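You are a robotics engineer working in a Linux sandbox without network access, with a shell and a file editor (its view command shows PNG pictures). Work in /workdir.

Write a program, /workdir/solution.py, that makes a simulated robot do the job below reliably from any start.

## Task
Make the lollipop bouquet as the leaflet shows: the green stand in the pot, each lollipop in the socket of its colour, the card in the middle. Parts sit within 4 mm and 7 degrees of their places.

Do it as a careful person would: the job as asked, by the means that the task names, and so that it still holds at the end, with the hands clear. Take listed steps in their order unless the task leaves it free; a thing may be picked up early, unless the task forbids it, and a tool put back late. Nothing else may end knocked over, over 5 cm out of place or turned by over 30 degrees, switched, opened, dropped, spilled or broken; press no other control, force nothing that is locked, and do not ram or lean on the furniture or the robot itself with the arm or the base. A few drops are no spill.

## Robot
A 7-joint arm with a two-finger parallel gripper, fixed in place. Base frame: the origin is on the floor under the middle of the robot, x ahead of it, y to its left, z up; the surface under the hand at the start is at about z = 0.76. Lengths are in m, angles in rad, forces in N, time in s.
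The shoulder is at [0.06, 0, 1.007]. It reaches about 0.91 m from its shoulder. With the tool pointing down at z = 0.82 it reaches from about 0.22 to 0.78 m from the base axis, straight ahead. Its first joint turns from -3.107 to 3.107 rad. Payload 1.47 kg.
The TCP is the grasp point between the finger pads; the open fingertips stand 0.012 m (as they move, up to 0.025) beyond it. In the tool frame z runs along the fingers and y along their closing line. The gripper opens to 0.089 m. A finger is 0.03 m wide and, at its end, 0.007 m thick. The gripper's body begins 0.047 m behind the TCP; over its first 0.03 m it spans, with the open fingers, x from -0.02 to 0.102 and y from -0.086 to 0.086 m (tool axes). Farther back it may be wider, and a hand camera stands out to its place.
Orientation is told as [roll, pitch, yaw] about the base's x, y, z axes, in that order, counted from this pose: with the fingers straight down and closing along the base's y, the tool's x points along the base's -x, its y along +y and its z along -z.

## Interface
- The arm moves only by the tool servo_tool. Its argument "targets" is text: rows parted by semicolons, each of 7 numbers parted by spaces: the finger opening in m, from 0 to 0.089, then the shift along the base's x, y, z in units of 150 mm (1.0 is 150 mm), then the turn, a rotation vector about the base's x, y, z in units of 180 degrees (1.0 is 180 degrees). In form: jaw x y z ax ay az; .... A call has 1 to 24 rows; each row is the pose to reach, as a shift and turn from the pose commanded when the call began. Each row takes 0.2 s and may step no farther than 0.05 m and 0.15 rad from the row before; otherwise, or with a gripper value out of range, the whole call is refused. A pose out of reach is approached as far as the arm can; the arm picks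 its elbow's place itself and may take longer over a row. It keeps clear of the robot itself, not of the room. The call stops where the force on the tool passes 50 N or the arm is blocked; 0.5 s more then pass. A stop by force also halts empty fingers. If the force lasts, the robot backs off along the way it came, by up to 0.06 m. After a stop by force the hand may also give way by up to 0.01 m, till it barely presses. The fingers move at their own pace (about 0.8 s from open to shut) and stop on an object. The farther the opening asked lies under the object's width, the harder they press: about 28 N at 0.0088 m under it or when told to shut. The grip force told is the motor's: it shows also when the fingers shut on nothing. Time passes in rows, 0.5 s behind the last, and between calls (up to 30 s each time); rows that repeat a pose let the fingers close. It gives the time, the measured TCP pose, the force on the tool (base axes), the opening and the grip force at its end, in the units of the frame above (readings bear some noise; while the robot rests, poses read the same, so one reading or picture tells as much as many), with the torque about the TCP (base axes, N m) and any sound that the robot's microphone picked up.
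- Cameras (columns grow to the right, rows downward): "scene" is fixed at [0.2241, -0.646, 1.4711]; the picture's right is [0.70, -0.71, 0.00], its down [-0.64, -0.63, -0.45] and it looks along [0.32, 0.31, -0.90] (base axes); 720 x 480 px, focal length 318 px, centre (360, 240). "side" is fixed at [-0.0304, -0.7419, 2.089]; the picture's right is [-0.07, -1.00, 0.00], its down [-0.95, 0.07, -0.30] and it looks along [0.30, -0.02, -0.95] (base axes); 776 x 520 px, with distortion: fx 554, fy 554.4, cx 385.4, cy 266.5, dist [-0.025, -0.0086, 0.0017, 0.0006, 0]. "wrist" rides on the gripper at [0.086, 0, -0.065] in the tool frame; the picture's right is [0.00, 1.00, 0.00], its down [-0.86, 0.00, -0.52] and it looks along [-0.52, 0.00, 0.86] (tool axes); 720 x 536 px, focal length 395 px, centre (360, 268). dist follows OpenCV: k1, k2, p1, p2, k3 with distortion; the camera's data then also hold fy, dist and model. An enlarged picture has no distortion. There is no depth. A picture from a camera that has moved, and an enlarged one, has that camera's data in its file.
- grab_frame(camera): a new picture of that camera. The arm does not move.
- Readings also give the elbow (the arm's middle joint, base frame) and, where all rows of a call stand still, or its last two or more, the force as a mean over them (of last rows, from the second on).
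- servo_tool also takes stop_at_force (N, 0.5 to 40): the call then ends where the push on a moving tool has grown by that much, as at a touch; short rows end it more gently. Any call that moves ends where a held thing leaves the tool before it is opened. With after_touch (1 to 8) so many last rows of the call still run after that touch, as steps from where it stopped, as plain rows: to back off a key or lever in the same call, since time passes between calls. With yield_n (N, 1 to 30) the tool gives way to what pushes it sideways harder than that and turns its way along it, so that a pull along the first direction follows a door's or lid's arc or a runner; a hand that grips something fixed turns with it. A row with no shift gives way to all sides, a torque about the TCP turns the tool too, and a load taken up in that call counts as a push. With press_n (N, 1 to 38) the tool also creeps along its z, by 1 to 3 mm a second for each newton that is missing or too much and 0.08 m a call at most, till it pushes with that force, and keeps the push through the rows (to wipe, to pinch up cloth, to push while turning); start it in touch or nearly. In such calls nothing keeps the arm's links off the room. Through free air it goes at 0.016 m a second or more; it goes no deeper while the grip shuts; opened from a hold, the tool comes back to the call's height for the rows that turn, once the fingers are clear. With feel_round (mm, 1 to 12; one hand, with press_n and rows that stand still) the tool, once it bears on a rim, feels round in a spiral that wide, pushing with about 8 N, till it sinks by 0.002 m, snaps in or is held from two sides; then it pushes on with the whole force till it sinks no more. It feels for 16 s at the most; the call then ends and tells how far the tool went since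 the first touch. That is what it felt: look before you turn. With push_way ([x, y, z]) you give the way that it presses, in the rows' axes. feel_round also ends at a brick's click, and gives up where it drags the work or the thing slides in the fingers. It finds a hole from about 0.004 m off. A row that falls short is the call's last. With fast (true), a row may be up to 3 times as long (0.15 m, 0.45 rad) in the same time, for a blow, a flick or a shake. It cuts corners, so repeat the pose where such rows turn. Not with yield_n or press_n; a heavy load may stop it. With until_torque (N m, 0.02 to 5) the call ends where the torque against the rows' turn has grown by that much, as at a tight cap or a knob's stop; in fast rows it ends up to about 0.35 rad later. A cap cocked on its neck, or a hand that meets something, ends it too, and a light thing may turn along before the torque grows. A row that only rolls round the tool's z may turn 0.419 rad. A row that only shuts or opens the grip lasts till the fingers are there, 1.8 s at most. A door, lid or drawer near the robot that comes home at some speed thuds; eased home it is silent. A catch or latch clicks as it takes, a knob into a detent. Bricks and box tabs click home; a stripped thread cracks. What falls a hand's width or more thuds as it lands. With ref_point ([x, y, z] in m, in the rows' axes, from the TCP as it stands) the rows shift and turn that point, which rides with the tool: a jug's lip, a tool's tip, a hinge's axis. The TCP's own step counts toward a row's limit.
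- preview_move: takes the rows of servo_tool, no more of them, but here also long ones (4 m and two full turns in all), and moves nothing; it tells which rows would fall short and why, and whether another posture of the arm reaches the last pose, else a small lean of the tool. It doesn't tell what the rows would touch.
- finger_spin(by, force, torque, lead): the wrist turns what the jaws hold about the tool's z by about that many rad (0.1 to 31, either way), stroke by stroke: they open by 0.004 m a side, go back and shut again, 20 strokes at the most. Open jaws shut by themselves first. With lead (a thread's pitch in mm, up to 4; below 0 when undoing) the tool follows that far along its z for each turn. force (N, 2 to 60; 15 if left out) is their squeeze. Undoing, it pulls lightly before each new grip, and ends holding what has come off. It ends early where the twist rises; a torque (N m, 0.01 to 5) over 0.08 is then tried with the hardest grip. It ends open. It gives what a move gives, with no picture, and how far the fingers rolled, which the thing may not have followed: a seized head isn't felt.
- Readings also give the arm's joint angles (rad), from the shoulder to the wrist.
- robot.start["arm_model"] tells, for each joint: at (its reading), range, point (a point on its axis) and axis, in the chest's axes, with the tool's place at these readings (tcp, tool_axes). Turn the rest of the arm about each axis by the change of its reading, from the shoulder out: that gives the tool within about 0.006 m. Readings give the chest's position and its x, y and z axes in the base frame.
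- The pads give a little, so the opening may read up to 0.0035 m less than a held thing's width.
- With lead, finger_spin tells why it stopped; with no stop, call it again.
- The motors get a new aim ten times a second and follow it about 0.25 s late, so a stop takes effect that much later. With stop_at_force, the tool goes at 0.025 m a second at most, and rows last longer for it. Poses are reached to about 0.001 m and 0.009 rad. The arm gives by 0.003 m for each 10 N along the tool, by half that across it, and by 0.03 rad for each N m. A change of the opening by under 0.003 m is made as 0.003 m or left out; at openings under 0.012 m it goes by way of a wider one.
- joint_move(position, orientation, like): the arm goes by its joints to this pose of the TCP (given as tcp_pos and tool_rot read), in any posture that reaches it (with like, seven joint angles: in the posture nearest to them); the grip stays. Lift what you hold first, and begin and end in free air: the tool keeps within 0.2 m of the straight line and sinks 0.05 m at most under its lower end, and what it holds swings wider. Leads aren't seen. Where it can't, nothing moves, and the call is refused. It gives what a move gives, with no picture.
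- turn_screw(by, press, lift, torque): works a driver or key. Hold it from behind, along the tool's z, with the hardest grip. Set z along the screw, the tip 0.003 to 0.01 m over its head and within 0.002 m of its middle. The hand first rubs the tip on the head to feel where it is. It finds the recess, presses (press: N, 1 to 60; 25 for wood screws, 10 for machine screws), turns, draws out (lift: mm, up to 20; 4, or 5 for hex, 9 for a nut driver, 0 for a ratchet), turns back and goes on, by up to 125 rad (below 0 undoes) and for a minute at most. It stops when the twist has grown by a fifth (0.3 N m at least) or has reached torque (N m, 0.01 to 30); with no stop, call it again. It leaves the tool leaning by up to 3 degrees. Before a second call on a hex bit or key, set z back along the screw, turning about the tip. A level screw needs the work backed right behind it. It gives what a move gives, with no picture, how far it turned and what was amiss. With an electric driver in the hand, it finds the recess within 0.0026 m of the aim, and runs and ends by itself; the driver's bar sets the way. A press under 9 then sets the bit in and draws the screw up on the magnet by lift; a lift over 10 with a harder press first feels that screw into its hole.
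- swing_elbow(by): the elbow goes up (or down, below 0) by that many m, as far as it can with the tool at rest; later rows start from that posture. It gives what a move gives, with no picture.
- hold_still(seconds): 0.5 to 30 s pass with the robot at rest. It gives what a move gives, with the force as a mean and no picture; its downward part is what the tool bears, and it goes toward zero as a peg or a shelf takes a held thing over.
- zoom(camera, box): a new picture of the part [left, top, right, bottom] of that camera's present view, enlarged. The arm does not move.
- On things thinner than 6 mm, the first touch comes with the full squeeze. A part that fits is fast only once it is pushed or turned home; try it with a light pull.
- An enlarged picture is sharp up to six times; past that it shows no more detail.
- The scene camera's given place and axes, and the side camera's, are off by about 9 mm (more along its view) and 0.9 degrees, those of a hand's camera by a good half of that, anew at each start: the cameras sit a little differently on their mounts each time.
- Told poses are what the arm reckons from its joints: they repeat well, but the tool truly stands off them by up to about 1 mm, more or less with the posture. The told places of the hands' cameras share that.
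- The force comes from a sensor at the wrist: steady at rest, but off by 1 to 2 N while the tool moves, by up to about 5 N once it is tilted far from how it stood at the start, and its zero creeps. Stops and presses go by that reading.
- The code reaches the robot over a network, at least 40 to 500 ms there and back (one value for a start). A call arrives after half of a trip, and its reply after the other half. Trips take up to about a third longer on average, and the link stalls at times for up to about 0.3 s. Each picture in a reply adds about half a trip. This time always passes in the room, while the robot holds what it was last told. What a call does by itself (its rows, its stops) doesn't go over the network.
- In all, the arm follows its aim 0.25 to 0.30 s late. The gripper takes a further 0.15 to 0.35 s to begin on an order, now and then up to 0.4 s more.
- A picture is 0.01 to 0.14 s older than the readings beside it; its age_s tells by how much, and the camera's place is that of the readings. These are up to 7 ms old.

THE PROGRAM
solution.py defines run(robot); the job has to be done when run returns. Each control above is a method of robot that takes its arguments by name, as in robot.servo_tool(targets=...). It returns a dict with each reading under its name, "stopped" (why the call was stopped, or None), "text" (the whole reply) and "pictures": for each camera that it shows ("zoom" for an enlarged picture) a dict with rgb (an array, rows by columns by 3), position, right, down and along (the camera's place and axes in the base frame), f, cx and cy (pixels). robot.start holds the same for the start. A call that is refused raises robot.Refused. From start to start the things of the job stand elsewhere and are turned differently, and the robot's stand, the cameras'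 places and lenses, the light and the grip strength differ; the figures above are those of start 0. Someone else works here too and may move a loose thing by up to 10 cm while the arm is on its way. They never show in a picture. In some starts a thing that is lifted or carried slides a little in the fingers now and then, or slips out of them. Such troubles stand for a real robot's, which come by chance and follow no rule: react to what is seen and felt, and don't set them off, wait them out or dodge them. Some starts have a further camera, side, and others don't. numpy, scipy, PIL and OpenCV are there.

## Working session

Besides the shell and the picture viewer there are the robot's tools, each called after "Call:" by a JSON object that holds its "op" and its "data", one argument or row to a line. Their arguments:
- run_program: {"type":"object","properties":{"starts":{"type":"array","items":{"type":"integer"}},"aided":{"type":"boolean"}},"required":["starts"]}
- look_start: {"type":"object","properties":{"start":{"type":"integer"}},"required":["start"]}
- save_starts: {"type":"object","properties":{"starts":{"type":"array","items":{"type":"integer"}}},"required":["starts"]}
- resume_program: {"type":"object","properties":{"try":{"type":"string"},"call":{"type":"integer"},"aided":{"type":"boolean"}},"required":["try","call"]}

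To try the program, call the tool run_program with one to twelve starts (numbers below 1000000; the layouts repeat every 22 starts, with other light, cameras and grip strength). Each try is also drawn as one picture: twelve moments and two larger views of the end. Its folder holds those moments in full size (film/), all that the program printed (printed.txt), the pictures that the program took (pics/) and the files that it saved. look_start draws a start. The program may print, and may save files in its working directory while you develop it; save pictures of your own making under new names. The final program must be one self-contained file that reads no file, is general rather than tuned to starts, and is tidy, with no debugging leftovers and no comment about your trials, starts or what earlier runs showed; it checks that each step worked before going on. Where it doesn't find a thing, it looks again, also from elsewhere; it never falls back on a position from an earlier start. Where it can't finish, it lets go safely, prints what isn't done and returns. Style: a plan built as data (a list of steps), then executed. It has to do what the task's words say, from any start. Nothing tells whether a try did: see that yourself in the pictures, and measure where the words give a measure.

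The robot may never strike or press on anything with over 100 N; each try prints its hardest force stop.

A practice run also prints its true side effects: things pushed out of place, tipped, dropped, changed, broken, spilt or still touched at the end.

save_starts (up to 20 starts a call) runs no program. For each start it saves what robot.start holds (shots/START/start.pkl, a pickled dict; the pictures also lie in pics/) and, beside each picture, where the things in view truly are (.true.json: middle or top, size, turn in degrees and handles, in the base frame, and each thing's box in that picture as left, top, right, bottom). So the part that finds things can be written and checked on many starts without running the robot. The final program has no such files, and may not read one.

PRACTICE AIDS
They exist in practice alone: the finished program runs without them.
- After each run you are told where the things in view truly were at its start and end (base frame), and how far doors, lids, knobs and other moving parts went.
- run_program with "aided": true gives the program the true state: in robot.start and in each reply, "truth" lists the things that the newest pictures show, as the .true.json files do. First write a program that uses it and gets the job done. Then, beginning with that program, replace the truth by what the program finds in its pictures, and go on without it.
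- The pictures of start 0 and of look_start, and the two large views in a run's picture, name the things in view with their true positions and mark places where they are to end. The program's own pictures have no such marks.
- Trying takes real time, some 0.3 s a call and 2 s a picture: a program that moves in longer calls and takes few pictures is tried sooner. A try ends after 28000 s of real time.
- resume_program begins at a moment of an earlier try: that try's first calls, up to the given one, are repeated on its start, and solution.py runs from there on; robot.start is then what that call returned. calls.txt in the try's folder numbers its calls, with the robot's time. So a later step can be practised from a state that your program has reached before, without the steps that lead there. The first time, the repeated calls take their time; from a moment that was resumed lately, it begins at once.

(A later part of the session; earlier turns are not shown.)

```bash
cd /workdir && cat src/m3_kin.py src/m4_view.py src/m5_fit.py src/m5b_models.py
```

```text
# ---------------------------------------------------------------- the arm

class Kinematics:
    """Forward and inverse kinematics for many postures at once, from the robot's own arm model."""

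    def __init__(self, start):
        model = start["arm_model"]
        chest = frame(start["chest position"], np.array(start["chest axes"]).T)
        self.zero = np.array(model["at"])
        self.points = put(chest, model["point"])
        self.axes = unit(np.array(model["axis"]) @ chest[:3, :3].T)
        self.tool = chest @ along(model["tcp"], model["tool_axes"][2], model["tool_axes"][0])
        self.cross = np.array([np.cross(axis, np.eye(3)).T for axis in self.axes])
        self.shoulder = self.points[0]
        low, high = np.array(model["range"]).T
        self.low, self.high = low + 0.12, high - 0.12
        self.low[[1, 3, 5]], self.high[[1, 3, 5]] = (-0.8, 0.6, -1.2), (1.6, 2.68, 2.6)
        elbow, wrist, flange = self.points[[3, 4, 6]]
        bend = wrist + self.axes[4] * ((elbow - wrist) @ self.axes[4])
        knee = flange + self.axes[6] * ((wrist - flange) @ self.axes[6])
        self.limbs = [(3, np.c_[np.linspace(bend, wrist, 9)[:-1], np.full(8, 0.065)]),
                      (4, np.c_[wrist + np.outer([-0.04, 0, 0.04], self.axes[5]), np.full(3, 0.055)]),
                      (5, np.c_[np.linspace(knee, flange, 5), np.full(5, 0.048)])]

    def links(self, joints):
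        """How each link has moved from the model's posture: (n, 7, 4, 4)."""
        change = (np.reshape(joints, (-1, 7)) - self.zero)[..., None, None]
        axes = np.eye(3) + np.sin(change) * self.cross + (1 - np.cos(change)) * (self.cross @ self.cross)
        moves = np.zeros(axes.shape[:2] + (4, 4))
        moves[..., :3, :3], moves[..., 3, 3] = axes, 1
        moves[..., :3, 3] = self.points - (axes @ self.points[..., None])[..., 0]
        for k in range(1, 7):
            moves[:, k] = moves[:, k - 1] @ moves[:, k]
        return moves

    def forward(self, joints):
        return self.links(joints)[:, 6] @ self.tool

    def rates(self, moves):
        """The tool's shift and (scaled) turn for each joint: (n, 7, 6)."""
        tools = (moves[:, 6] @ self.tool)[:, None, :3, 3]
        axes = (moves[..., :3, :3] @ self.axes[..., None])[..., 0]
        points = (moves[..., :3, :3] @ self.points[..., None])[..., 0] + moves[..., :3, 3]
        return np.concatenate([np.cross(axes, tools - points), 0.25 * axes], -1)

    def solve(self, poses, joints, swivel=None):
        """Joint angles from the given ones on that reach the poses, and their merit (below zero: none).

        With a swivel, the spare freedom is used to bring the third joint near it and the fifth near zero."""
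        poses = np.asarray(poses).reshape(-1, 4, 4)
        joints = np.array(np.broadcast_to(joints, (len(poses), 7)))
        settle = 0 if swivel is None else 18
        for count in range(settle + 13):
            moves = self.links(joints)
            tools, rates = moves[:, 6] @ self.tool, self.rates(moves)
            miss = np.c_[poses[:, :3, 3] - tools[:, :3, 3],
                         0.25 * turn_between(tools[:, :3, :3], poses[:, :3, :3])]
            normal = np.swapaxes(rates, 1, 2) @ rates + 2e-5 * np.eye(6)
            if count == settle + 12 or (count >= settle and np.abs(miss).max() < 2e-5):
                break
            wish = np.zeros_like(joints)
            if count < settle:
                wish[:, 2], wish[:, 4] = 0.9 * (swivel - joints[:, 2]), -0.5 * joints[:, 4]
            rest = miss - (wish[:, None] @ rates)[:, 0]
            step = wish + (rates @ np.linalg.solve(normal, rest[..., None]))[..., 0]
            joints += step / np.maximum(1, np.abs(step).max(1, keepdims=True) / 0.5)
            joints[:, 3] = np.clip(joints[:, 3], 0.5, 3.1)
        if swivel is not None:
            joints[:, 6] = (joints[:, 6] + np.pi) % (2 * np.pi) - np.pi
        room = np.minimum(joints - self.low, self.high - joints).min(-1)
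        ease = 12 * (np.sqrt(np.linalg.eigvalsh(normal)[:, 0]) - 0.012)
        apart = 5 * (norm(poses[:, :2, 3] - self.shoulder[:2]) - 0.25)
        return joints, np.where(norm(miss) < 3e-4, np.min([room, ease, apart], 0), -1.0)

    def postures(self, poses):
        """An elbow-up posture for each pose, and its merit (below zero where there is none)."""
        poses = np.asarray(poses).reshape(-1, 4, 4)
        best, merit = np.zeros((len(poses), 7)), np.full(len(poses), -1.0)
        wrists = put(poses, [[0, 0, -0.25]])[:, 0] - self.shoulder
        for swivel in (0.0, 0.8, -0.8):
            todo = np.flatnonzero((merit < 0.2) & (norm(wrists) < 0.73))
            if not len(todo):
                break
            seeds = np.tile([0, 0.3, swivel, 1.5, 0, 1.2, 0], (len(todo), 1))
            seeds[:, 0] = np.arctan2(wrists[todo, 1], wrists[todo, 0]) - 0.7 * swivel
            seeds[:, 6] = -turn_between(self.forward(seeds)[:, :3, :3], poses[todo, :3, :3])[:, 2]
            joints, value = self.solve(poses[todo], seeds, swivel)
            value *= 0.7 if swivel else 1
            better = value > merit[todo]
            best[todo[better]], merit[todo[better]] = joints[better], value[better]
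        return best, merit

    def clearance(self, joints, solids):
        moves = self.links(joints)
        return np.min([clearance(moves[:, link], beads, solids) for link, beads in self.limbs], 0)


# ---------------------------------------------------------------- pictures

NOMINAL_MOUNT = along(CAMERA_AT, CAMERA_LOOKS, Y)

# Hue and its leeway in degrees, least and most saturation, once the board is balanced to plain grey.
TINTS = {"red": (1, 10, 0.45, 2), "orange": (26, 9, 0.57, 2), "yellow": (48, 10, 0.48, 2),
         "green": (132, 26, 0.20, 2), "blue": (214.5, 6, 0.47, 2), "purple": (270, 17, 0.33, 2),
         "pink": (329, 21, 0.13, 0.56), "wood": (31, 9, 0.25, 0.60)}


class View:
    """A picture and the camera that took it."""

    def __init__(self, picture, offset=0.0, opening=None):
        axes = np.array([picture[name] for name in ("right", "down", "along")]).T
        self.told = frame(np.array(picture["position"]) - offset, Rotation.from_matrix(axes).as_matrix())
        self.pose = self.told
        self.tool = self.told @ inverse(NOMINAL_MOUNT)
        self.rgb = picture["rgb"]
        self.gain = np.ones(3, np.float32)
        self.focal = picture["f"]
        self.centre = np.array([picture["cx"], picture["cy"]]) - 0.5
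        self.size = np.array(self.rgb.shape[1::-1])
        self.opening, self.load = opening, NO_LOAD
        self.tints = {}

    def in_hand(self):
        """The same view, told in the tool's frame."""
        view = copy.copy(self)
        view.pose, view.tool = inverse(self.tool) @ self.pose, np.eye(4)
        return view

    @property
    def eye(self):
        return self.pose[:3, 3]

    @cached_property
    def smooth(self):
        return cv2.GaussianBlur(self.rgb.astype(np.float32), (0, 0), 0.8)

    @cached_property
    def whiteness(self):
        return (self.smooth * self.gain).min(-1)

    def tint(self, name):
        """How well each pixel has this tint, from 0 to 1."""
        if name not in self.tints:
            hue, saturation, value = cv2.split(cv2.cvtColor(self.smooth * self.gain / 255, cv2.COLOR_RGB2HSV))
            middle, leeway, least, most = TINTS[name]
            glare = ramp(self.smooth.max(-1), 232, 252) * (leeway < 15)
            off = np.abs((hue - middle + 180) % 360 - 180) - 5 * glare
            saturation += 0.1 * glare
            self.tints[name] = np.float32(ramp(off, leeway + 1.5, leeway - 1.5) * ramp(value, 0.08, 0.14) * ramp(
                np.minimum(saturation - least, most - saturation), -0.04, 0.04))
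        return self.tints[name]

    @cached_property
    def unblocked(self):
        """1 where neither the fingers nor their load stand in the picture, else 0."""
        mask = np.ones(self.rgb.shape[:2], np.uint8)
        for solid in finger_solids(self.opening) if self.opening is not None else ():
            corners = put(self.tool @ solid.pose, grid(*[(-1, 1)] * 3) * solid.half)
            pixels = np.clip(self.project(corners), -3000, 3000)
            cv2.fillConvexPoly(mask, cv2.convexHull(pixels.round().astype(np.int32)), 0)
        centres = put(self.tool, self.load[:, :3])
        for pixel, radius in zip(self.project(centres), (self.load[:, 3] + 0.007) * self.scale(centres)):
            if radius < 500:
                cv2.circle(mask, pixel.round().astype(int).tolist(), int(radius), 0, -1)
        return cv2.erode(mask, np.ones((7, 7))).astype(np.float32)

    def pixels(self, seen):
        """Where points of the camera's own frame lie in the picture."""
        return seen[..., :2] / np.maximum(seen[..., 2:], 1e-3) * self.focal + self.centre

    def project(self, points):
        return self.pixels(local(self.pose, points))

    def scale(self, points):
        """Pixels for each metre at these points."""
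        return self.focal / np.maximum(local(self.pose, points)[..., 2], 1e-3)

    def rays(self, pixels):
        flat = (np.asarray(pixels) - self.centre) / self.focal
        return unit(np.concatenate([flat, np.ones_like(flat[..., :1])], -1) @ self.pose[:3, :3].T)

    def contains(self, pixels):
        return ((pixels > 3) & (pixels < self.size - 4)).all(-1)

    def shows(self, pixels):
        return self.contains(pixels) & (sample(self.unblocked, pixels) > 0.5)


def sample(image, pixels):
    """The image's values at these pixels, interpolated."""
    flat = np.asarray(pixels, np.float32).reshape(-1, 2)
    count = len(flat)
    flat = np.pad(flat, ((0, 256 - count % 256), (0, 0))).reshape(-1, 256, 2)
    values = cv2.remap(image, np.clip(flat, -9, 9000), None, cv2.INTER_LINEAR, borderMode=cv2.BORDER_REPLICATE)
    return values.reshape(-1, *image.shape[2:])[:count].reshape(np.shape(pixels)[:-1] + image.shape[2:])


def ramp(value, low, high):
    return np.clip((value - low) / (high - low), 0, 1)


def mean_over(views, points, value):
    """The mean of value(view) at each point over the views that show it, and how many views do."""
    total = count = 0
    for view in views:
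        shown = view.shows(view.project(points))
        total, count = total + value(view) * shown, count + shown
    return total / np.maximum(count, 1), count


def tint_at(views, tint, points):
    return mean_over(views, points, lambda view: sample(view.tint(tint), view.project(points)))


# ---------------------------------------------------------------- fitting models to the edges in pictures
# A model's edges are rows of marks: a point on an edge, then the edge's direction there.

def line(a, b, count):
    a, b = np.asarray(a, float), np.asarray(b, float)
    return np.c_[np.linspace(a, b, 2 * count + 1)[1::2], np.tile(unit(b - a), (count, 1))]


def oblong(half_x, half_y, z, step):
    corners = np.array([[1, 1, 1], [-1, 1, 1], [-1, -1, 1], [1, -1, 1], [1, 1, 1]]) * [half_x, half_y, z]
    return np.vstack([line(a, b, int(norm(b - a) / step)) for a, b in zip(corners, corners[1:])])


def circle(centre, axis, radius, count):
    spokes = heading(np.arange(count) * 2 * np.pi / count) @ along(centre, axis)[:3, :3].T
    return np.c_[centre + radius * spokes, np.cross(unit(axis), spokes)]


def ball_outline(centre, radius, eye, count):
    sine = min(radius / norm(eye - centre), 0.9)
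    return circle(centre + unit(eye - centre) * radius * sine, eye - centre, radius * np.sqrt(1 - sine ** 2), count)


def rod_outline(a, b, radius, eye, count):
    axes = along(a, b - a, eye - a + 1e-6)
    sine = min(radius / max(local(axes, eye)[0], 1e-6), 0.9)
    offsets = radius * np.array([[sine, side * np.sqrt(1 - sine ** 2), 0] for side in (1, -1)]) @ axes[:3, :3].T
    return np.vstack([line(a + offset, b + offset, count) for offset in offsets])


def twist(values):
    return frame(values[:3], spin(values[3:6]))


def edge_peaks(view, pixels, normals, reach, most):
    """Offsets and strengths (0 to 1) of the clearest edges that cross each pixel's normal."""
    offsets = np.arange(-reach - 2, reach + 2.1, 0.5)
    across = pixels[:, None] + offsets[:, None] * normals[:, None]
    beside = (normals[:, ::-1] * [1.5, -1.5])[:, None]
    profile = sum(sample(view.smooth, across + side * beside) for side in (-1, 0, 1)) / 3
    slope = norm(gaussian_filter1d(profile, 1.4, axis=1, order=1))
    contrast = (slope / (norm(profile) + 60))[:, 1:-1]
    before, here, after = slope[:, :-2], slope[:, 1:-1], slope[:, 2:]
    strength = np.where((here > before) & (here >= after), contrast ** 2 / (contrast ** 2 + 0.012 ** 2), 0)
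    exact = offsets[1:-1] + 0.25 * np.clip((before - after) / np.minimum(before - 2 * here + after, -1e-6), -1, 1)
    rank = np.argsort(-np.where(strength > 0, contrast, 0) * np.exp(-(exact / reach) ** 2), axis=1)[:, :most]
    return np.take_along_axis(exact, rank, 1), np.take_along_axis(strength, rank, 1)


class Edges:
    """The edges near a model's marks, and how the marks move toward them as the model does (taken as linear).

    Steps are changes of the model's values, counted in their spreads."""

    def __init__(self, slopes, peaks, strengths):
        self.slopes, self.peaks, self.strengths = (np.float32(np.vstack(part)) for part in (slopes, peaks, strengths))
        self.prior = np.eye(self.slopes.shape[1])

    def agreement(self, steps, width):
        misses = (np.float32(steps) @ self.slopes.T)[..., None] - self.peaks
        return self.strengths * np.exp(-0.5 * np.minimum((misses / width) ** 2, 60))

    def ranked(self, steps, width):
        merit = 60 * self.agreement(steps, width).max(-1).mean(-1) - 0.5 * (steps ** 2).sum(-1)
        return steps[np.argsort(-merit)]

    def stiffness(self, weights):
        return (weights.sum(-1)[..., None] * self.slopes).swapaxes(-1, -2) @ self.slopes + self.prior

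    def settle(self, steps, widths):
        for width in widths:
            weights = self.agreement(steps, width)
            weights /= weights.sum(-1, keepdims=True) + 0.3
            pull = (weights * self.peaks).sum(-1) @ self.slopes
            steps = np.linalg.solve(self.stiffness(weights), pull[..., None])[..., 0]
        return self.ranked(steps, widths[-1] + 0.2)

    def search(self, steps):
        """Tries steps through a few edges each, drawn at first at random, then mostly from the best steps so far."""
        chance = np.random.default_rng(0)
        anywhere = np.float64(self.strengths.ravel()) ** 2 + 1e-9
        for keep in (0, 0.6, 0.6, 0.6, 0.6):
            odds = np.float64(self.agreement(steps, 1.5).reshape(len(steps), -1)) + 1e-9
            odds = keep * odds / odds.sum(1, keepdims=True) + (1 - keep) * anywhere / anywhere.sum()
            picks = np.vstack([chance.choice(len(row), (400 // len(odds), len(self.prior)), p=row) for row in odds])
            rows = self.slopes[picks // self.peaks.shape[1]]
            pull = (self.peaks.ravel()[picks, None] * rows).sum(1)
            tries = np.linalg.solve(rows.swapaxes(1, 2) @ rows + self.prior, pull[..., None])[..., 0]
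            steps = self.settle(np.vstack([steps, self.ranked(tries, 2.0)[:12]]), (2.5, 1.5, 1.0))
            apart = np.abs((steps[:, None] - steps) @ self.slopes.T).mean(-1) > 0.7
            steps = steps[(apart | ~np.tri(len(steps), k=-1, dtype=bool)).all(1)][:8]
        return steps


Sight = namedtuple("Sight", "view place marks")
Match = namedtuple("Match", "values doubt support")


def match(sights, spread, search=True):
    """Finds the values that lay marks onto edges, how doubtful each is, and each mark's support by an edge.

    sights(values) lists views, the marks that each shows, and place(values): their frame in the camera's.
    The values lie within about their spread of zero."""
    spread = np.asarray(spread, float)
    free = np.flatnonzero(spread)
    values, doubt = np.zeros((2, len(spread)))
    for wide in (search, False, False):
        steps, parts = values[free][None] / spread[free], []
        for view, place, marks in sights(values):
            if len(marks):
                pixels = view.pixels(put(place(values), marks[:, :3]))
                tangents = unit(view.pixels(put(place(values), marks[:, :3] + 1e-4 * marks[:, 3:])) - pixels)
                normals = tangents[:, ::-1] * [1, -1]
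                moved = [view.pixels(put(place(values + 1e-3 * step), marks[:, :3])) for step in np.diag(spread)[free]]
                slopes = 1e3 * ((moved - pixels) * normals).sum(-1).T
                reach = np.clip(2.5 * np.percentile(norm(slopes), 80), 5, 80) if wide else 5
                peaks, strengths = edge_peaks(view, pixels, normals, reach, 8 if wide else 3)
                parts.append((slopes, peaks + slopes @ steps.T, strengths))
        if not parts:
            return Match(values, spread, np.zeros(1))
        edges = Edges(*zip(*parts))
        steps = edges.settle(edges.search(steps) if wide else steps, (1.5, 1.0, 0.8, 0.7, 0.7))
        values[free] = steps[0] * spread[free]
    agreement = edges.agreement(steps[0], 1.0)
    doubt[free] = np.sqrt(np.diag(np.linalg.inv(edges.stiffness(agreement)))) * spread[free]
    return Match(values, doubt, agreement.max(-1))


def visible_marks(model, view, pose, others=(), held=False):
    """The marks of a model at this pose that the view shows."""
    eye = local(pose, view.eye)
    marks = model.edges(eye)
    pixels = view.project(put(pose, marks[:, :3]))
    marks = marks[view.contains(pixels) if held else view.shows(pixels)]
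    if len(marks) and model.exact:
        marks = marks[~hidden(eye, marks[:, :3], model.bulk, -0.0004)]
    if len(marks):
        fingers = [solid.at(view.tool) for solid in finger_solids(view.opening)] if held else []
        marks = marks[~hidden(view.eye, put(pose, marks[:, :3]), [*others, *fingers], 0.0005)]
    return marks


Fit = namedtuple("Fit", "pose doubt support marks")


def fit(model, views, pose, spread, others=(), about=None, held=False, search=True):
    """The model's pose that suits the views best; the spread is of shifts and turns of a frame, by default its own."""
    about = pose if about is None else about
    offset = inverse(about) @ pose

    def sights(values):
        return [Sight(view, lambda v, seen=inverse(view.pose) @ about: seen @ twist(v) @ offset,
                      visible_marks(model, view, about @ twist(values) @ offset, others, held)) for view in views]

    values, doubt, support = match(sights, spread, search)
    return Fit(about @ twist(values) @ offset, doubt, support.mean(), len(support))


def track(model, views, pose, spread, *others, **options):
    """Like fit, but it stays near the given pose unless one farther off suits the views clearly better."""
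    near, far = (fit(model, views, pose, share * np.array(spread), *others, **options) for share in (0.4, 1.3))
    log("    track", round(near.support, 2), round(far.support, 2), near.marks, far.marks, round(norm(near.pose[:3, 3] - far.pose[:3, 3]) * 1e3, 1))
    if far.support < near.support + 0.07 or far.marks < 0.6 * near.marks:
        return near
    return fit(model, views, far.pose, 0.4 * np.array(spread), *others, **options)


# ---------------------------------------------------------------- the edges of the things

# A thing's solids, its marks as seen from a place, spots that show it by their tints, and whether the solids are exact.
Model = namedtuple("Model", "bulk edges spots exact", defaults=[(), True])


def finger_edges(opening):
    y, z = opening / 2, fingertip(opening)
    marks = np.vstack([line((-0.015, y, z - 0.028), (-0.015, y, z - 0.006), 14),
                       line((-0.010, y, z - 0.0008), (0.010, y, z - 0.0008), 14),
                       line((0.0156, y + 0.0069, z - 0.011), (0.0156, y + 0.0069, z - 0.005), 6),
                       line((0.0148, y + 0.003, z - 0.0012), (0.0148, y + 0.006, z - 0.0012), 5)])
    return np.vstack([marks, marks * [1, -1, 1, 1, -1, 1]])


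def pot_edges(eye):
    corners = [line((x, y, 0.004), (x, y, POT_RIM), 10) for x, y in grid(*[(-0.049, 0.049)] * 2)
               if (eye[0] / x > 1) != (eye[1] / y > 1)]
    return np.vstack([oblong(0.049, 0.049, POT_RIM, 0.006), oblong(0.045, 0.045, POT_RIM, 0.008),
                      oblong(0.049, 0.049, 0, 0.008), *corners])


def stand_edges(eye):
    marks = [oblong(0.0425, 0.0425, 0.006, 0.006), circle(POST[:3, 3], Z, 0.009, 20), circle(POST[:3, 3], Z, 0.0048, 12),
             rod_outline(0.02 * Z, POST[:3, 3], 0.009, eye, 4)]
    for socket in SOCKETS.values():
        mouth, axis = socket[:3, 3], socket[:3, 2]
        marks += [circle(mouth, axis, 0.0062, 16), circle(mouth, axis, 0.0041, 10),
                  rod_outline(mouth, mouth + 0.028 * axis, 0.0062, eye, 4)]
    return np.vstack(marks)


def tip_edges(length, radius, eye):
    """The outline of a stick's rounded end."""
    marks = ball_outline((length - radius) * Z, radius, eye, 36)
    beyond = marks[:, 2] - marks[:, 2].mean()
    return marks[beyond > 0.6 * beyond.max()]


def lollipop_edges(eye):
    head = ball_outline(np.zeros(3), HEAD - 0.0001, eye, 56)
    band = np.vstack([circle(z * Z, Z, 0.0151, 28) for z in (-0.0026, 0.0027)])
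    return np.vstack([head[np.abs(head[:, 2]) > 0.003], band[unit(band[:, :3]) @ unit(eye) > 0.4],
                      rod_outline(0.031 * Z, (STICK - 0.003) * Z, 0.00225, eye, 20), tip_edges(STICK, 0.00225, eye)])


def card_edges(eye):
    face = 0.002 * np.sign(eye[1]) * Y
    rims = np.vstack([circle(face, Y, DISC, 40), circle(-face, Y, DISC, 40)])
    return np.vstack([rims[rims[:, 2] < DISC - 0.001], tip_edges(CARD_STICK, 0.0029, eye),
                      rod_outline(0.032 * Z, (CARD_STICK - 0.004) * Z, 0.0029, eye, 30)])


def table_edges(eye):
    return np.vstack([line((-0.5, -0.195, -0.009), (0.43, -0.195, -0.009), 50),
                      line((0.43, -0.195, -0.009), (0.43, 0.1, -0.009), 30),
                      line((-0.375, 0.165, 0.118), (-0.235, 0.165, 0.118), 20),
                      line((-0.226, 0.170, 0.118), (-0.226, 0.220, 0.118), 10)])


def leaflet_edges(eye):
    corners = put(LEAFLET_LEAN, [[-0.21, 0, 0.15], [-0.21, 0, 0.004], [0.21, 0, 0.004], [0.21, 0, 0.15]])
    return np.vstack([line(a, b, 30) for a, b in zip(corners, corners[1:])])


def holder_model(block):
    return Model([block], lambda eye: oblong(*block.half[:2], 0.030, 0.006),
                 [("wood", oblong(*0.8 * block.half[:2], 0.030, 0.01)[:, :3])])


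BARE_HEAD = Model([], lambda eye: ball_outline(np.zeros(3), HEAD, eye, 36))
MODELS = {
    "board": Model([BOARD], lambda eye: oblong(0.2995, 0.1445, -0.0005, 0.012)),
    "table": Model([TABLE], table_edges, exact=False),
    "gifts": Model([GIFTS, CLUTTER], table_edges, exact=False),
    "leaflet": Model(LEAFLET, leaflet_edges, exact=False),
    "holder": holder_model(HOLDER),
    "card holder": holder_model(CARD_HOLDER),
    "pot": Model(POT, pot_edges, [("pink", oblong(0.046, 0.046, POT_RIM - 0.002, 0.01)[:, :3])]),
    "stand": Model(STAND, stand_edges, [("green", oblong(0.037, 0.037, 0.006, 0.012)[:, :3])] + [
        (colour, put(SOCKETS[colour], np.outer([0.006, 0.011, 0.016], Z))) for colour in COLOURS]),
    "card": Model(CARD, card_edges),
    "bouquet": Model([cylinder(POT_RIM * Z, 0.18 * Z, 0.07)], None),
    **{colour: Model(LOLLIPOP, lollipop_edges, [(colour, grid(*[(-0.006, 0, 0.006)] * 2, (-0.007, 0.007)))])
       for colour in COLOURS}}

FLOOR = ("board", "table")
BOUQUET = ("pot", "stand", "card", *COLOURS)
THINGS = ("holder", "card holder", *BOUQUET)

# How far a thing may lie off its known pose, along and about its own axes.
SPREADS = {**dict.fromkeys(THINGS, (0.003, 0.003, 0.001, 0, 0, 0.04)),
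           "stand": (0.003, 0.003, 0.001, 0.004, 0.004, 0.04), "card": (0.002, 0.002, 0.001, 0.015, 0.015, 0.06),
           **dict.fromkeys(COLOURS, (0.0012, 0.003, 0.003, 0.04, 0.015, 0))}


def solids_of(poses, names=None, but=()):
    return [solid.at(pose) for name, pose in poses.items() if name in (names or poses) and name not in but
            for solid in MODELS[name].bulk]
```

```bash
cd /workdir && cat src/m6_find.py src/m7_arm.py
```

```text
# ---------------------------------------------------------------- finding things

def spot_board(views, shoulder):
    """The work board's rough pose and a score: a plain oblong in patterned blue cloth, wood at its left end."""
    cell, cells = 0.008, 300
    steps = (np.arange(cells) - cells // 2) * cell
    plane = grid(steps, steps, [BOARD_TOP]).reshape(cells, cells, 3)
    total, weight = np.zeros((cells, cells, 2)), np.full((cells, cells, 1), 1e-3)
    for view in views:
        red, _, blue = np.moveaxis(cv2.GaussianBlur(view.smooth, (0, 0), 1.5) + 4, -1, 0)
        blueness = (blue - red) / (blue + red)
        clues = np.dstack([2 * ramp(blueness, 0.08, 0.25) - 1, ramp(-blueness, 0.12, 0.25)])
        pixels = view.project(plane)
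        shown = (view.shows(pixels) & (view.scale(plane) < 2000))[..., None]
        total += sample(clues, pixels) * shown
        weight += shown
    cloth, wood = np.moveaxis(total / weight, -1, 0).astype(np.float32)
    patch = grid(steps[105:196], steps[105:196], [0]).reshape(91, 91, 3)
    best = -1, None
    for yaw in np.radians(np.arange(0, 360, 2.0)):
        spots = patch @ spin(yaw * Z)
        beyond = (np.abs(spots[..., :2]) - BOARD.half[:2]).max(-1)
        masks = [(beyond > 0) & (beyond < 0.035), (beyond < 0) & (beyond > -0.035), beyond < 0,
                 HOLDER.gap(spots + [0.19, 0, 0.01]) < 0]
        ring, edge, inside, holder = (np.float32(mask / mask.sum()) for mask in masks)
        score = (cv2.filter2D(cloth, -1, ring - (edge + inside) / 2) + cv2.filter2D(wood, -1, holder - inside)) / 3
        score[(plane - shoulder) @ heading(yaw + np.pi / 2) < 0.1] = -1
        if score.max() > best[0]:
            best = score.max(), upright(plane.reshape(-1, 3)[score.argmax()], yaw)
    return best


def calibrate(views, board):
    """How the hand camera sits off its told place, and the board's pose and its support by edges.

    The fingers fix the camera's place in the hand; the board's rim, seen from many sides, fixes its turn."""
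    blend = copy.copy(views[0])
    blend.smooth = np.mean([view.smooth for view in views], 0)

    def fingers(mount):
        return [Sight(blend, lambda v: inverse(NOMINAL_MOUNT @ mount @ twist(v)), finger_edges(blend.opening))]

    def rims(values):
        return [Sight(view, lambda v, told=view.told: inverse(told @ mount @ twist(v)) @ board @ twist(v[6:]),
                      visible_marks(MODELS["board"], view, board)) for view in views]

    def remount():
        for view in views:
            view.pose = view.told @ mount

    mount = twist(match(lambda _: fingers(np.eye(4)), [0.005, 0.005, 0.008, 0.005, 0.005, 0.005]).values)
    remount()
    board = fit(MODELS["board"], views, board, [0.02, 0.02, 0.002, 0, 0, 0.03]).pose
    spread = [0.001, 0.001, 0.001, 0.005, 0.005, 0.002, 0.002, 0.002, 0.002, 0, 0, 0.003]
    values = match(lambda v: fingers(mount) + rims(v), spread).values
    mount, board = mount @ twist(values), board @ twist(values[6:])
    remount()
    return mount, fit(MODELS["board"], views, board, [0.001, 0.001, 0.001, 0, 0, 0.002], search=False)


def white_balance(views, board):
    """Gains that make the board a plain middle grey."""
    points = put(board, grid(span(-0.28, 0.28, 0.01), span(-0.13, 0.13, 0.01), [0]))
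    seen = [sample(view.smooth, view.project(points))[view.shows(view.project(points))] for view in views]
    return np.float32(152 / np.median(np.vstack(seen), 0))


def tint_score(model, views, poses):
    """How well those of the model's spots that are in view show their tints, at each pose."""
    scores, weights = [], []
    for tint, spots in model.spots:
        value, count = tint_at(views, tint, put(poses, spots))
        scores.append(value.mean(-1))
        weights.append((count > 0).mean(-1))
    return np.sum(scores, 0) / np.maximum(np.sum(weights, 0), 0.3 * len(weights))


def stick_score(views, heads, ways):
    """How well a white stick shows that leaves each head each way."""
    points = heads[..., None, :] + np.linspace(0.036, STICK - 0.005, 12)[:, None] * ways[..., None, :]

    def ridge(view):
        aside = 0.005 * unit(np.cross(points - view.eye, ways[..., None, :]))
        left, middle, right = (sample(view.whiteness, view.project(points + side * aside)) for side in (-1, 0, 1))
        return ramp((middle - np.maximum(left, right)) / (middle + 20), 0.02, 0.2) * ramp(middle, 70, 170)

    return mean_over(views, points, ridge)[0].mean(-1)


class Finder:
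    """Finds a thing anywhere on the table in some views, given the poses of the other things known so far.

    Its searches yield rough poses, each with its spread."""

    def __init__(self, views, poses):
        self.views, self.poses, self.others = views, poses, solids_of(poses)

    def patches(self, tint, shape, heights, yaws, count):
        """The poses, best first, where a patch of this tint and shape stands out in the planes at these heights."""
        cell = 0.004
        xs, ys = np.arange(-0.66, 0.45, cell), np.arange(-0.23, 0.26, cell)
        places = put(self.poses["board"], grid(xs, ys, heights)).reshape(len(xs), len(ys), len(heights), 3)
        amount = np.float32(tint_at(self.views, tint, places)[0])
        steps = cell * np.arange(-(reach := int(norm(shape.half[:2]) / cell) + 3), reach + 1)
        scores = []
        for yaw in yaws:
            gaps = Solid(shape.kind, upright((0, 0, 0), yaw), shape.half * [1, 1, 9]).gap(grid(steps, steps, [0]))
            inside, around = gaps < 0, (gaps > 0.002) & (gaps < 0.012)
            kernel = (inside / inside.sum() - 0.6 * around / around.sum()).reshape(len(steps), -1)
            scores.append(cv2.filter2D(amount, -1, np.float32(kernel)).reshape(amount.shape))
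        score, turn = np.max(scores, 0), np.argmax(scores, 0)
        for solid in solids_of(self.poses, ["gifts", "leaflet"]):
            score[solid.gap(places) < 0] = 0
        for _ in range(count):
            best = np.unravel_index(score.argmax(), score.shape)
            if score[best] < 0.1:
                return
            yield upright(places[best], yaw_of(self.poses["board"]) + yaws[turn[best]])
            score[norm((places - places[best])[..., :2]) < max(0.022, shape.half[1])] = 0

    def block(self, tint, shape, height, turn):
        for top in self.patches(tint, shape, [height], np.arange(0, turn, np.pi / 16), 3):
            yield shifted(top, -height * Z), (0.005, 0.005, 0.001, 0, 0, 0.1)

    def stand(self):
        for top in self.patches("green", PLATE, [0.006, 0.030, 0.056], [0, 0.4, 0.8, 1.2], 3):
            shifts = grid(*[span(-0.016, 0.016, 0.004)] * 2, [-0.006])
            poses = np.array([upright(top[:3, 3] + shift, yaw) for shift in shifts for yaw in span(0, 6.2, 0.1)])
            yield poses[tint_score(MODELS["stand"], self.views, poses).argmax()], (0.004, 0.004, 0.005, 0.03, 0.03, 0.08)

    def card(self):
        places = []
        if "card holder" in self.poses:
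            top = self.poses["card holder"] @ along((0, 0, CARD_STICK + 0.005), -Z, X)
            places.append(top @ upright((0, 0, 0), np.pi * (top[:3, 1] @ self.poses["board"][:3, 1] > 0)))
        if "stand" in self.poses:
            places += [self.poses["stand"] @ POST @ frame((depth - CARD_STICK) * Z) for depth in (POST_DEPTH, 0.035)]
        for yaw, place in itertools.product((0, 0.5, -0.5, 1, -1, 1.5), places):
            yield place @ upright((0, 0, 0), yaw), (0.003, 0.003, 0.004, 0.02, 0.02, 0.15)

    def lollipop(self, colour):
        ways = heading(*grid(span(0, 6.25, 0.03), span(-1.4, 0.9, 0.07)).T)
        heights = [0.006, 0.015, 0.027, 0.045, 0.065, 0.085, 0.11, 0.135, 0.16]
        guesses = []
        for top in self.patches(colour, LOLLIPOP[0], heights, [0], 4):
            head = fit(BARE_HEAD, self.views, top, [0.003, 0.003, 0.007, 0, 0, 0], self.others).pose[:3, 3]
            some = ways[(head + STICK * ways - self.poses["board"][:3, 3])[:, 2] > -0.045]
            score = stick_score(self.views, head, some) + 0.4 * tint_at(self.views, colour, head + 0.024 * some)[0]
            for _ in range(2):
                way = some[score.argmax()]
                guess = along(head, way, Z)
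                guesses.append((score.max() * tint_score(MODELS[colour], self.views, guess), guess))
                score[some @ way > 0.94] = 0
        log("  guesses", sorted([round(float(g[0]), 2) for g in guesses])[::-1])
        for score, guess in sorted(guesses, key=lambda guess: -guess[0])[:3]:
            if score > 0.15:
                yield guess, (0.005, 0.003, 0.003, 0.04, 0.07, 0)

    def find(self, name, likely):
        """The thing's pose, or None. Fits start at the likely poses, then wherever the views suggest it."""
        search = {"holder": self.block("wood", HOLDER, 0.030, np.pi),
                  "card holder": self.block("wood", CARD_HOLDER, 0.030, np.pi),
                  "pot": self.block("pink", POT[0], POT_RIM, np.pi / 2),
                  "stand": self.stand(), "card": self.card()}.get(name, self.lollipop(name))
        near = ((pose, SPREADS[name], 1.0) for pose in likely)
        farther = ((pose, 4 * np.array(SPREADS[name]), 0.95) for pose in likely[:1])
        model, best, least = MODELS[name], None, 0.42
        for guess, spread, trust in itertools.chain(near, farther, ((*guess, 0.88) for guess in search)):
            found = fit(model, self.views, guess, spread, self.others)
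            tint = max(tint_score(model, [view], found.pose) for view in self.views) if model.spots else 1
            merit = trust * found.support * np.sqrt(min(1, found.marks / 90)) * min(1, tint / 0.5)
            log("  find", name, round(found.support, 2), found.marks, round(float(tint), 2))
            if merit > least:
                best, least = found.pose, merit
            if least > 0.7:
                break
        return best


# ---------------------------------------------------------------- moving the arm

POINTING_DOWN = np.diag([-1.0, 1.0, -1.0])


class Trouble(Exception):
    """A step did not work out."""


class Arm:
    """The arm with its gripper and hand camera."""

    def __init__(self, robot):
        self.robot = robot
        self.kinematics = Kinematics(robot.start)
        self.note(robot.start)
        self.jaw = min(self.width, WIDE_OPEN)
        self.load = NO_LOAD
        self.offset = robot.start["pictures"]["wrist"]["position"] - put(self.pose, CAMERA_AT)

    def note(self, reply):
        """Takes in the readings of a reply and tells why the call was stopped, if it was."""
        self.pose = frame(reply["tcp_pos"], Rotation.from_euler("xyz", reply["tool_rot"]).as_matrix() @ POINTING_DOWN)
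        self.joints = np.array(reply["joint angles"])
        self.force = np.array(reply["contact_force"])
        self.width = reply["width"]
        log("    .", reply.get("time"), (self.pose[:3, 3] * 1e3).round(1), self.width, reply["grip_force"], self.force, reply.get("stopped") or "", reply.get("sound") or "")
        return reply.get("stopped")

    def follow(self, poses, **options):
        rows = [[self.jaw, *(pose[:3, 3] - self.pose[:3, 3]) / 0.15,
                 *turn_between(self.pose[:3, :3], pose[:3, :3]) / np.pi] for pose in poses]
        targets = "; ".join(" ".join(f"{number:.6f}" for number in row) for row in rows)
        return self.note(self.robot.servo_tool(targets=targets, **options))

    def move(self, goal, step=0.025, **options):
        """Goes straight to the pose and tells why it stopped short, if it did."""
        poses = between(self.pose, goal, step, 0.1)[1:]
        while len(poses) > 22:
            stopped, poses = self.follow(poses[:22], **options), poses[22:]
            if stopped:
                return stopped
        return self.follow([*poses, goal], **options)

    def glide(self, goal, **options):
        if self.move(goal, **options):
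            raise Trouble("a move was stopped")

    def grip(self, jaw):
        if jaw != self.jaw:
            self.jaw = jaw
            self.follow([self.pose])

    def picture(self):
        view = View(self.robot.grab_frame(camera="wrist")["pictures"]["wrist"], self.offset, self.width)
        self.pose = view.tool
        return view

    def room(self, joints, solids):
        """How far arm, hand and load stay from the solids in each posture."""
        poses = self.kinematics.forward(joints)
        tips, _, body = hand_beads(round(self.width, 3))
        return np.minimum(clearance(poses, np.vstack([tips[::3], body, self.load]), solids),
                          self.kinematics.clearance(joints, solids))

    def route(self, posture, solids):
        """Postures that lead to the given one with the TCP near the straight line, or above it.

        The way may be tight at its ends; away from them it is to be wide."""
        ends = np.array([self.joints, posture])
        places, tight = self.kinematics.forward(ends)[:, :3, 3], self.room(ends, solids) - 0.003
        stride, drawback = (0.7, 2.0) if len(self.load) else (1.2, 0.3)
        shares = span(0, 1, stride / max(np.abs(ends[1] - ends[0]).max(), 0.1))[:, None]
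        detours = itertools.product((0, 0.025, 0.05, 0.08, 0.12, 0.18, 0.25), (0, 0.06, 0.12, 0.25))
        best = -np.inf, None
        for lift, inward in sorted(detours, key=lambda detour: detour[0] + drawback * detour[1]):
            plain = ends[0] + shares * (ends[1] - ends[0])
            poses = self.kinematics.forward(plain)
            poses[:, :3, 3] = places[0] + shares * (places[1] - places[0]) + lift * Z
            poses[:, :2, 3] *= 1 - inward
            joints, merit = self.kinematics.solve(poses, plain)
            stops = [ends[0], *joints[(merit > 0) & (np.abs(joints[:, None] - ends).max(2).min(1) > 0.02)], ends[1]]
            path = np.vstack([np.linspace(a, b, 2 + int(np.abs(b - a).max() / 0.04)) for a, b in zip(stops, stops[1:])])
            room = self.room(path, solids)
            wanted = np.minimum((tight + 0.08 * np.abs(path[:, None] - ends).max(2)).min(1), 0.04)
            spare = (room - wanted).min()
            if spare > best[0] and room.min() > min(tight.min(), 0.008):
                best = spare, stops[1:]
            if spare >= 0:
                break
        log("route", round(best[0] * 1e3), (tight * 1e3).round(), lift, inward, len(best[1] or ()))
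        if best[1] is None:
            raise Trouble("there is no free way")
        return best[1]

    def jump(self, pose, posture, halvings=2):
        """One move by the joints; where the robot refuses it, two shorter ones."""
        rpy = Rotation.from_matrix(pose[:3, :3] @ POINTING_DOWN).as_euler("xyz")
        try:
            reply = self.robot.joint_move(position=pose[:3, 3].tolist(), orientation=rpy.tolist(),
                                          like=posture.tolist())
        except self.robot.Refused as refusal:
            log("refused", refusal)
            if not halvings:
                raise Trouble("the robot refuses the move") from refusal
            middle = (self.joints + posture) / 2
            self.jump(self.kinematics.forward(middle)[0], middle, halvings - 1)
            return self.jump(pose, posture, halvings - 1)
        if self.note(reply):
            raise Trouble("a move was stopped")
        log("jump off by", np.abs(self.joints - posture).max().round(2), (self.joints - posture).round(2) if np.abs(self.joints - posture).max() > .1 else "")

    def travel(self, posture, solids):
        """Goes to the posture through free air."""
        for stop in self.route(posture, solids):
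            self.jump(self.kinematics.forward(stop)[0], stop)

    def face(self, target, distance, side, solids):
        """Brings the camera to look at the target, as nearly from the given side as it can."""
        outward = np.arctan2(*(target - self.kinematics.shoulder)[1::-1])
        sides = np.vstack([unit(side), Z, heading(*grid(np.radians(range(0, 360, 30)), [1.3, 1.05, 0.8]).T)])
        options = [(2 * angle(way, side) + 0.25 * abs(roll) + 4 * farther, way, roll, farther) for way in sides
                   for roll in (0, 0.7, -0.7, 1.4, -1.4) for farther in (0, 0.08)]
        options.sort(key=lambda option: option[0])
        for first in range(0, len(options), 30):
            batch = options[first:first + 30]
            cameras = np.array([along(target + (distance + farther) * way, -way, np.cross(heading(outward + roll), way))
                                for _, way, roll, farther in batch])
            joints, merit = self.kinematics.postures(cameras @ inverse(NOMINAL_MOUNT))
            good = (merit > 0.08) & (self.room(joints, solids) > 0.03)
            if good.any():
                self.travel(joints[good.argmax()], solids)
                return self.grip(self.jaw if len(self.load) else WIDE_OPEN)
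        raise Trouble("there is no place to look from")
```

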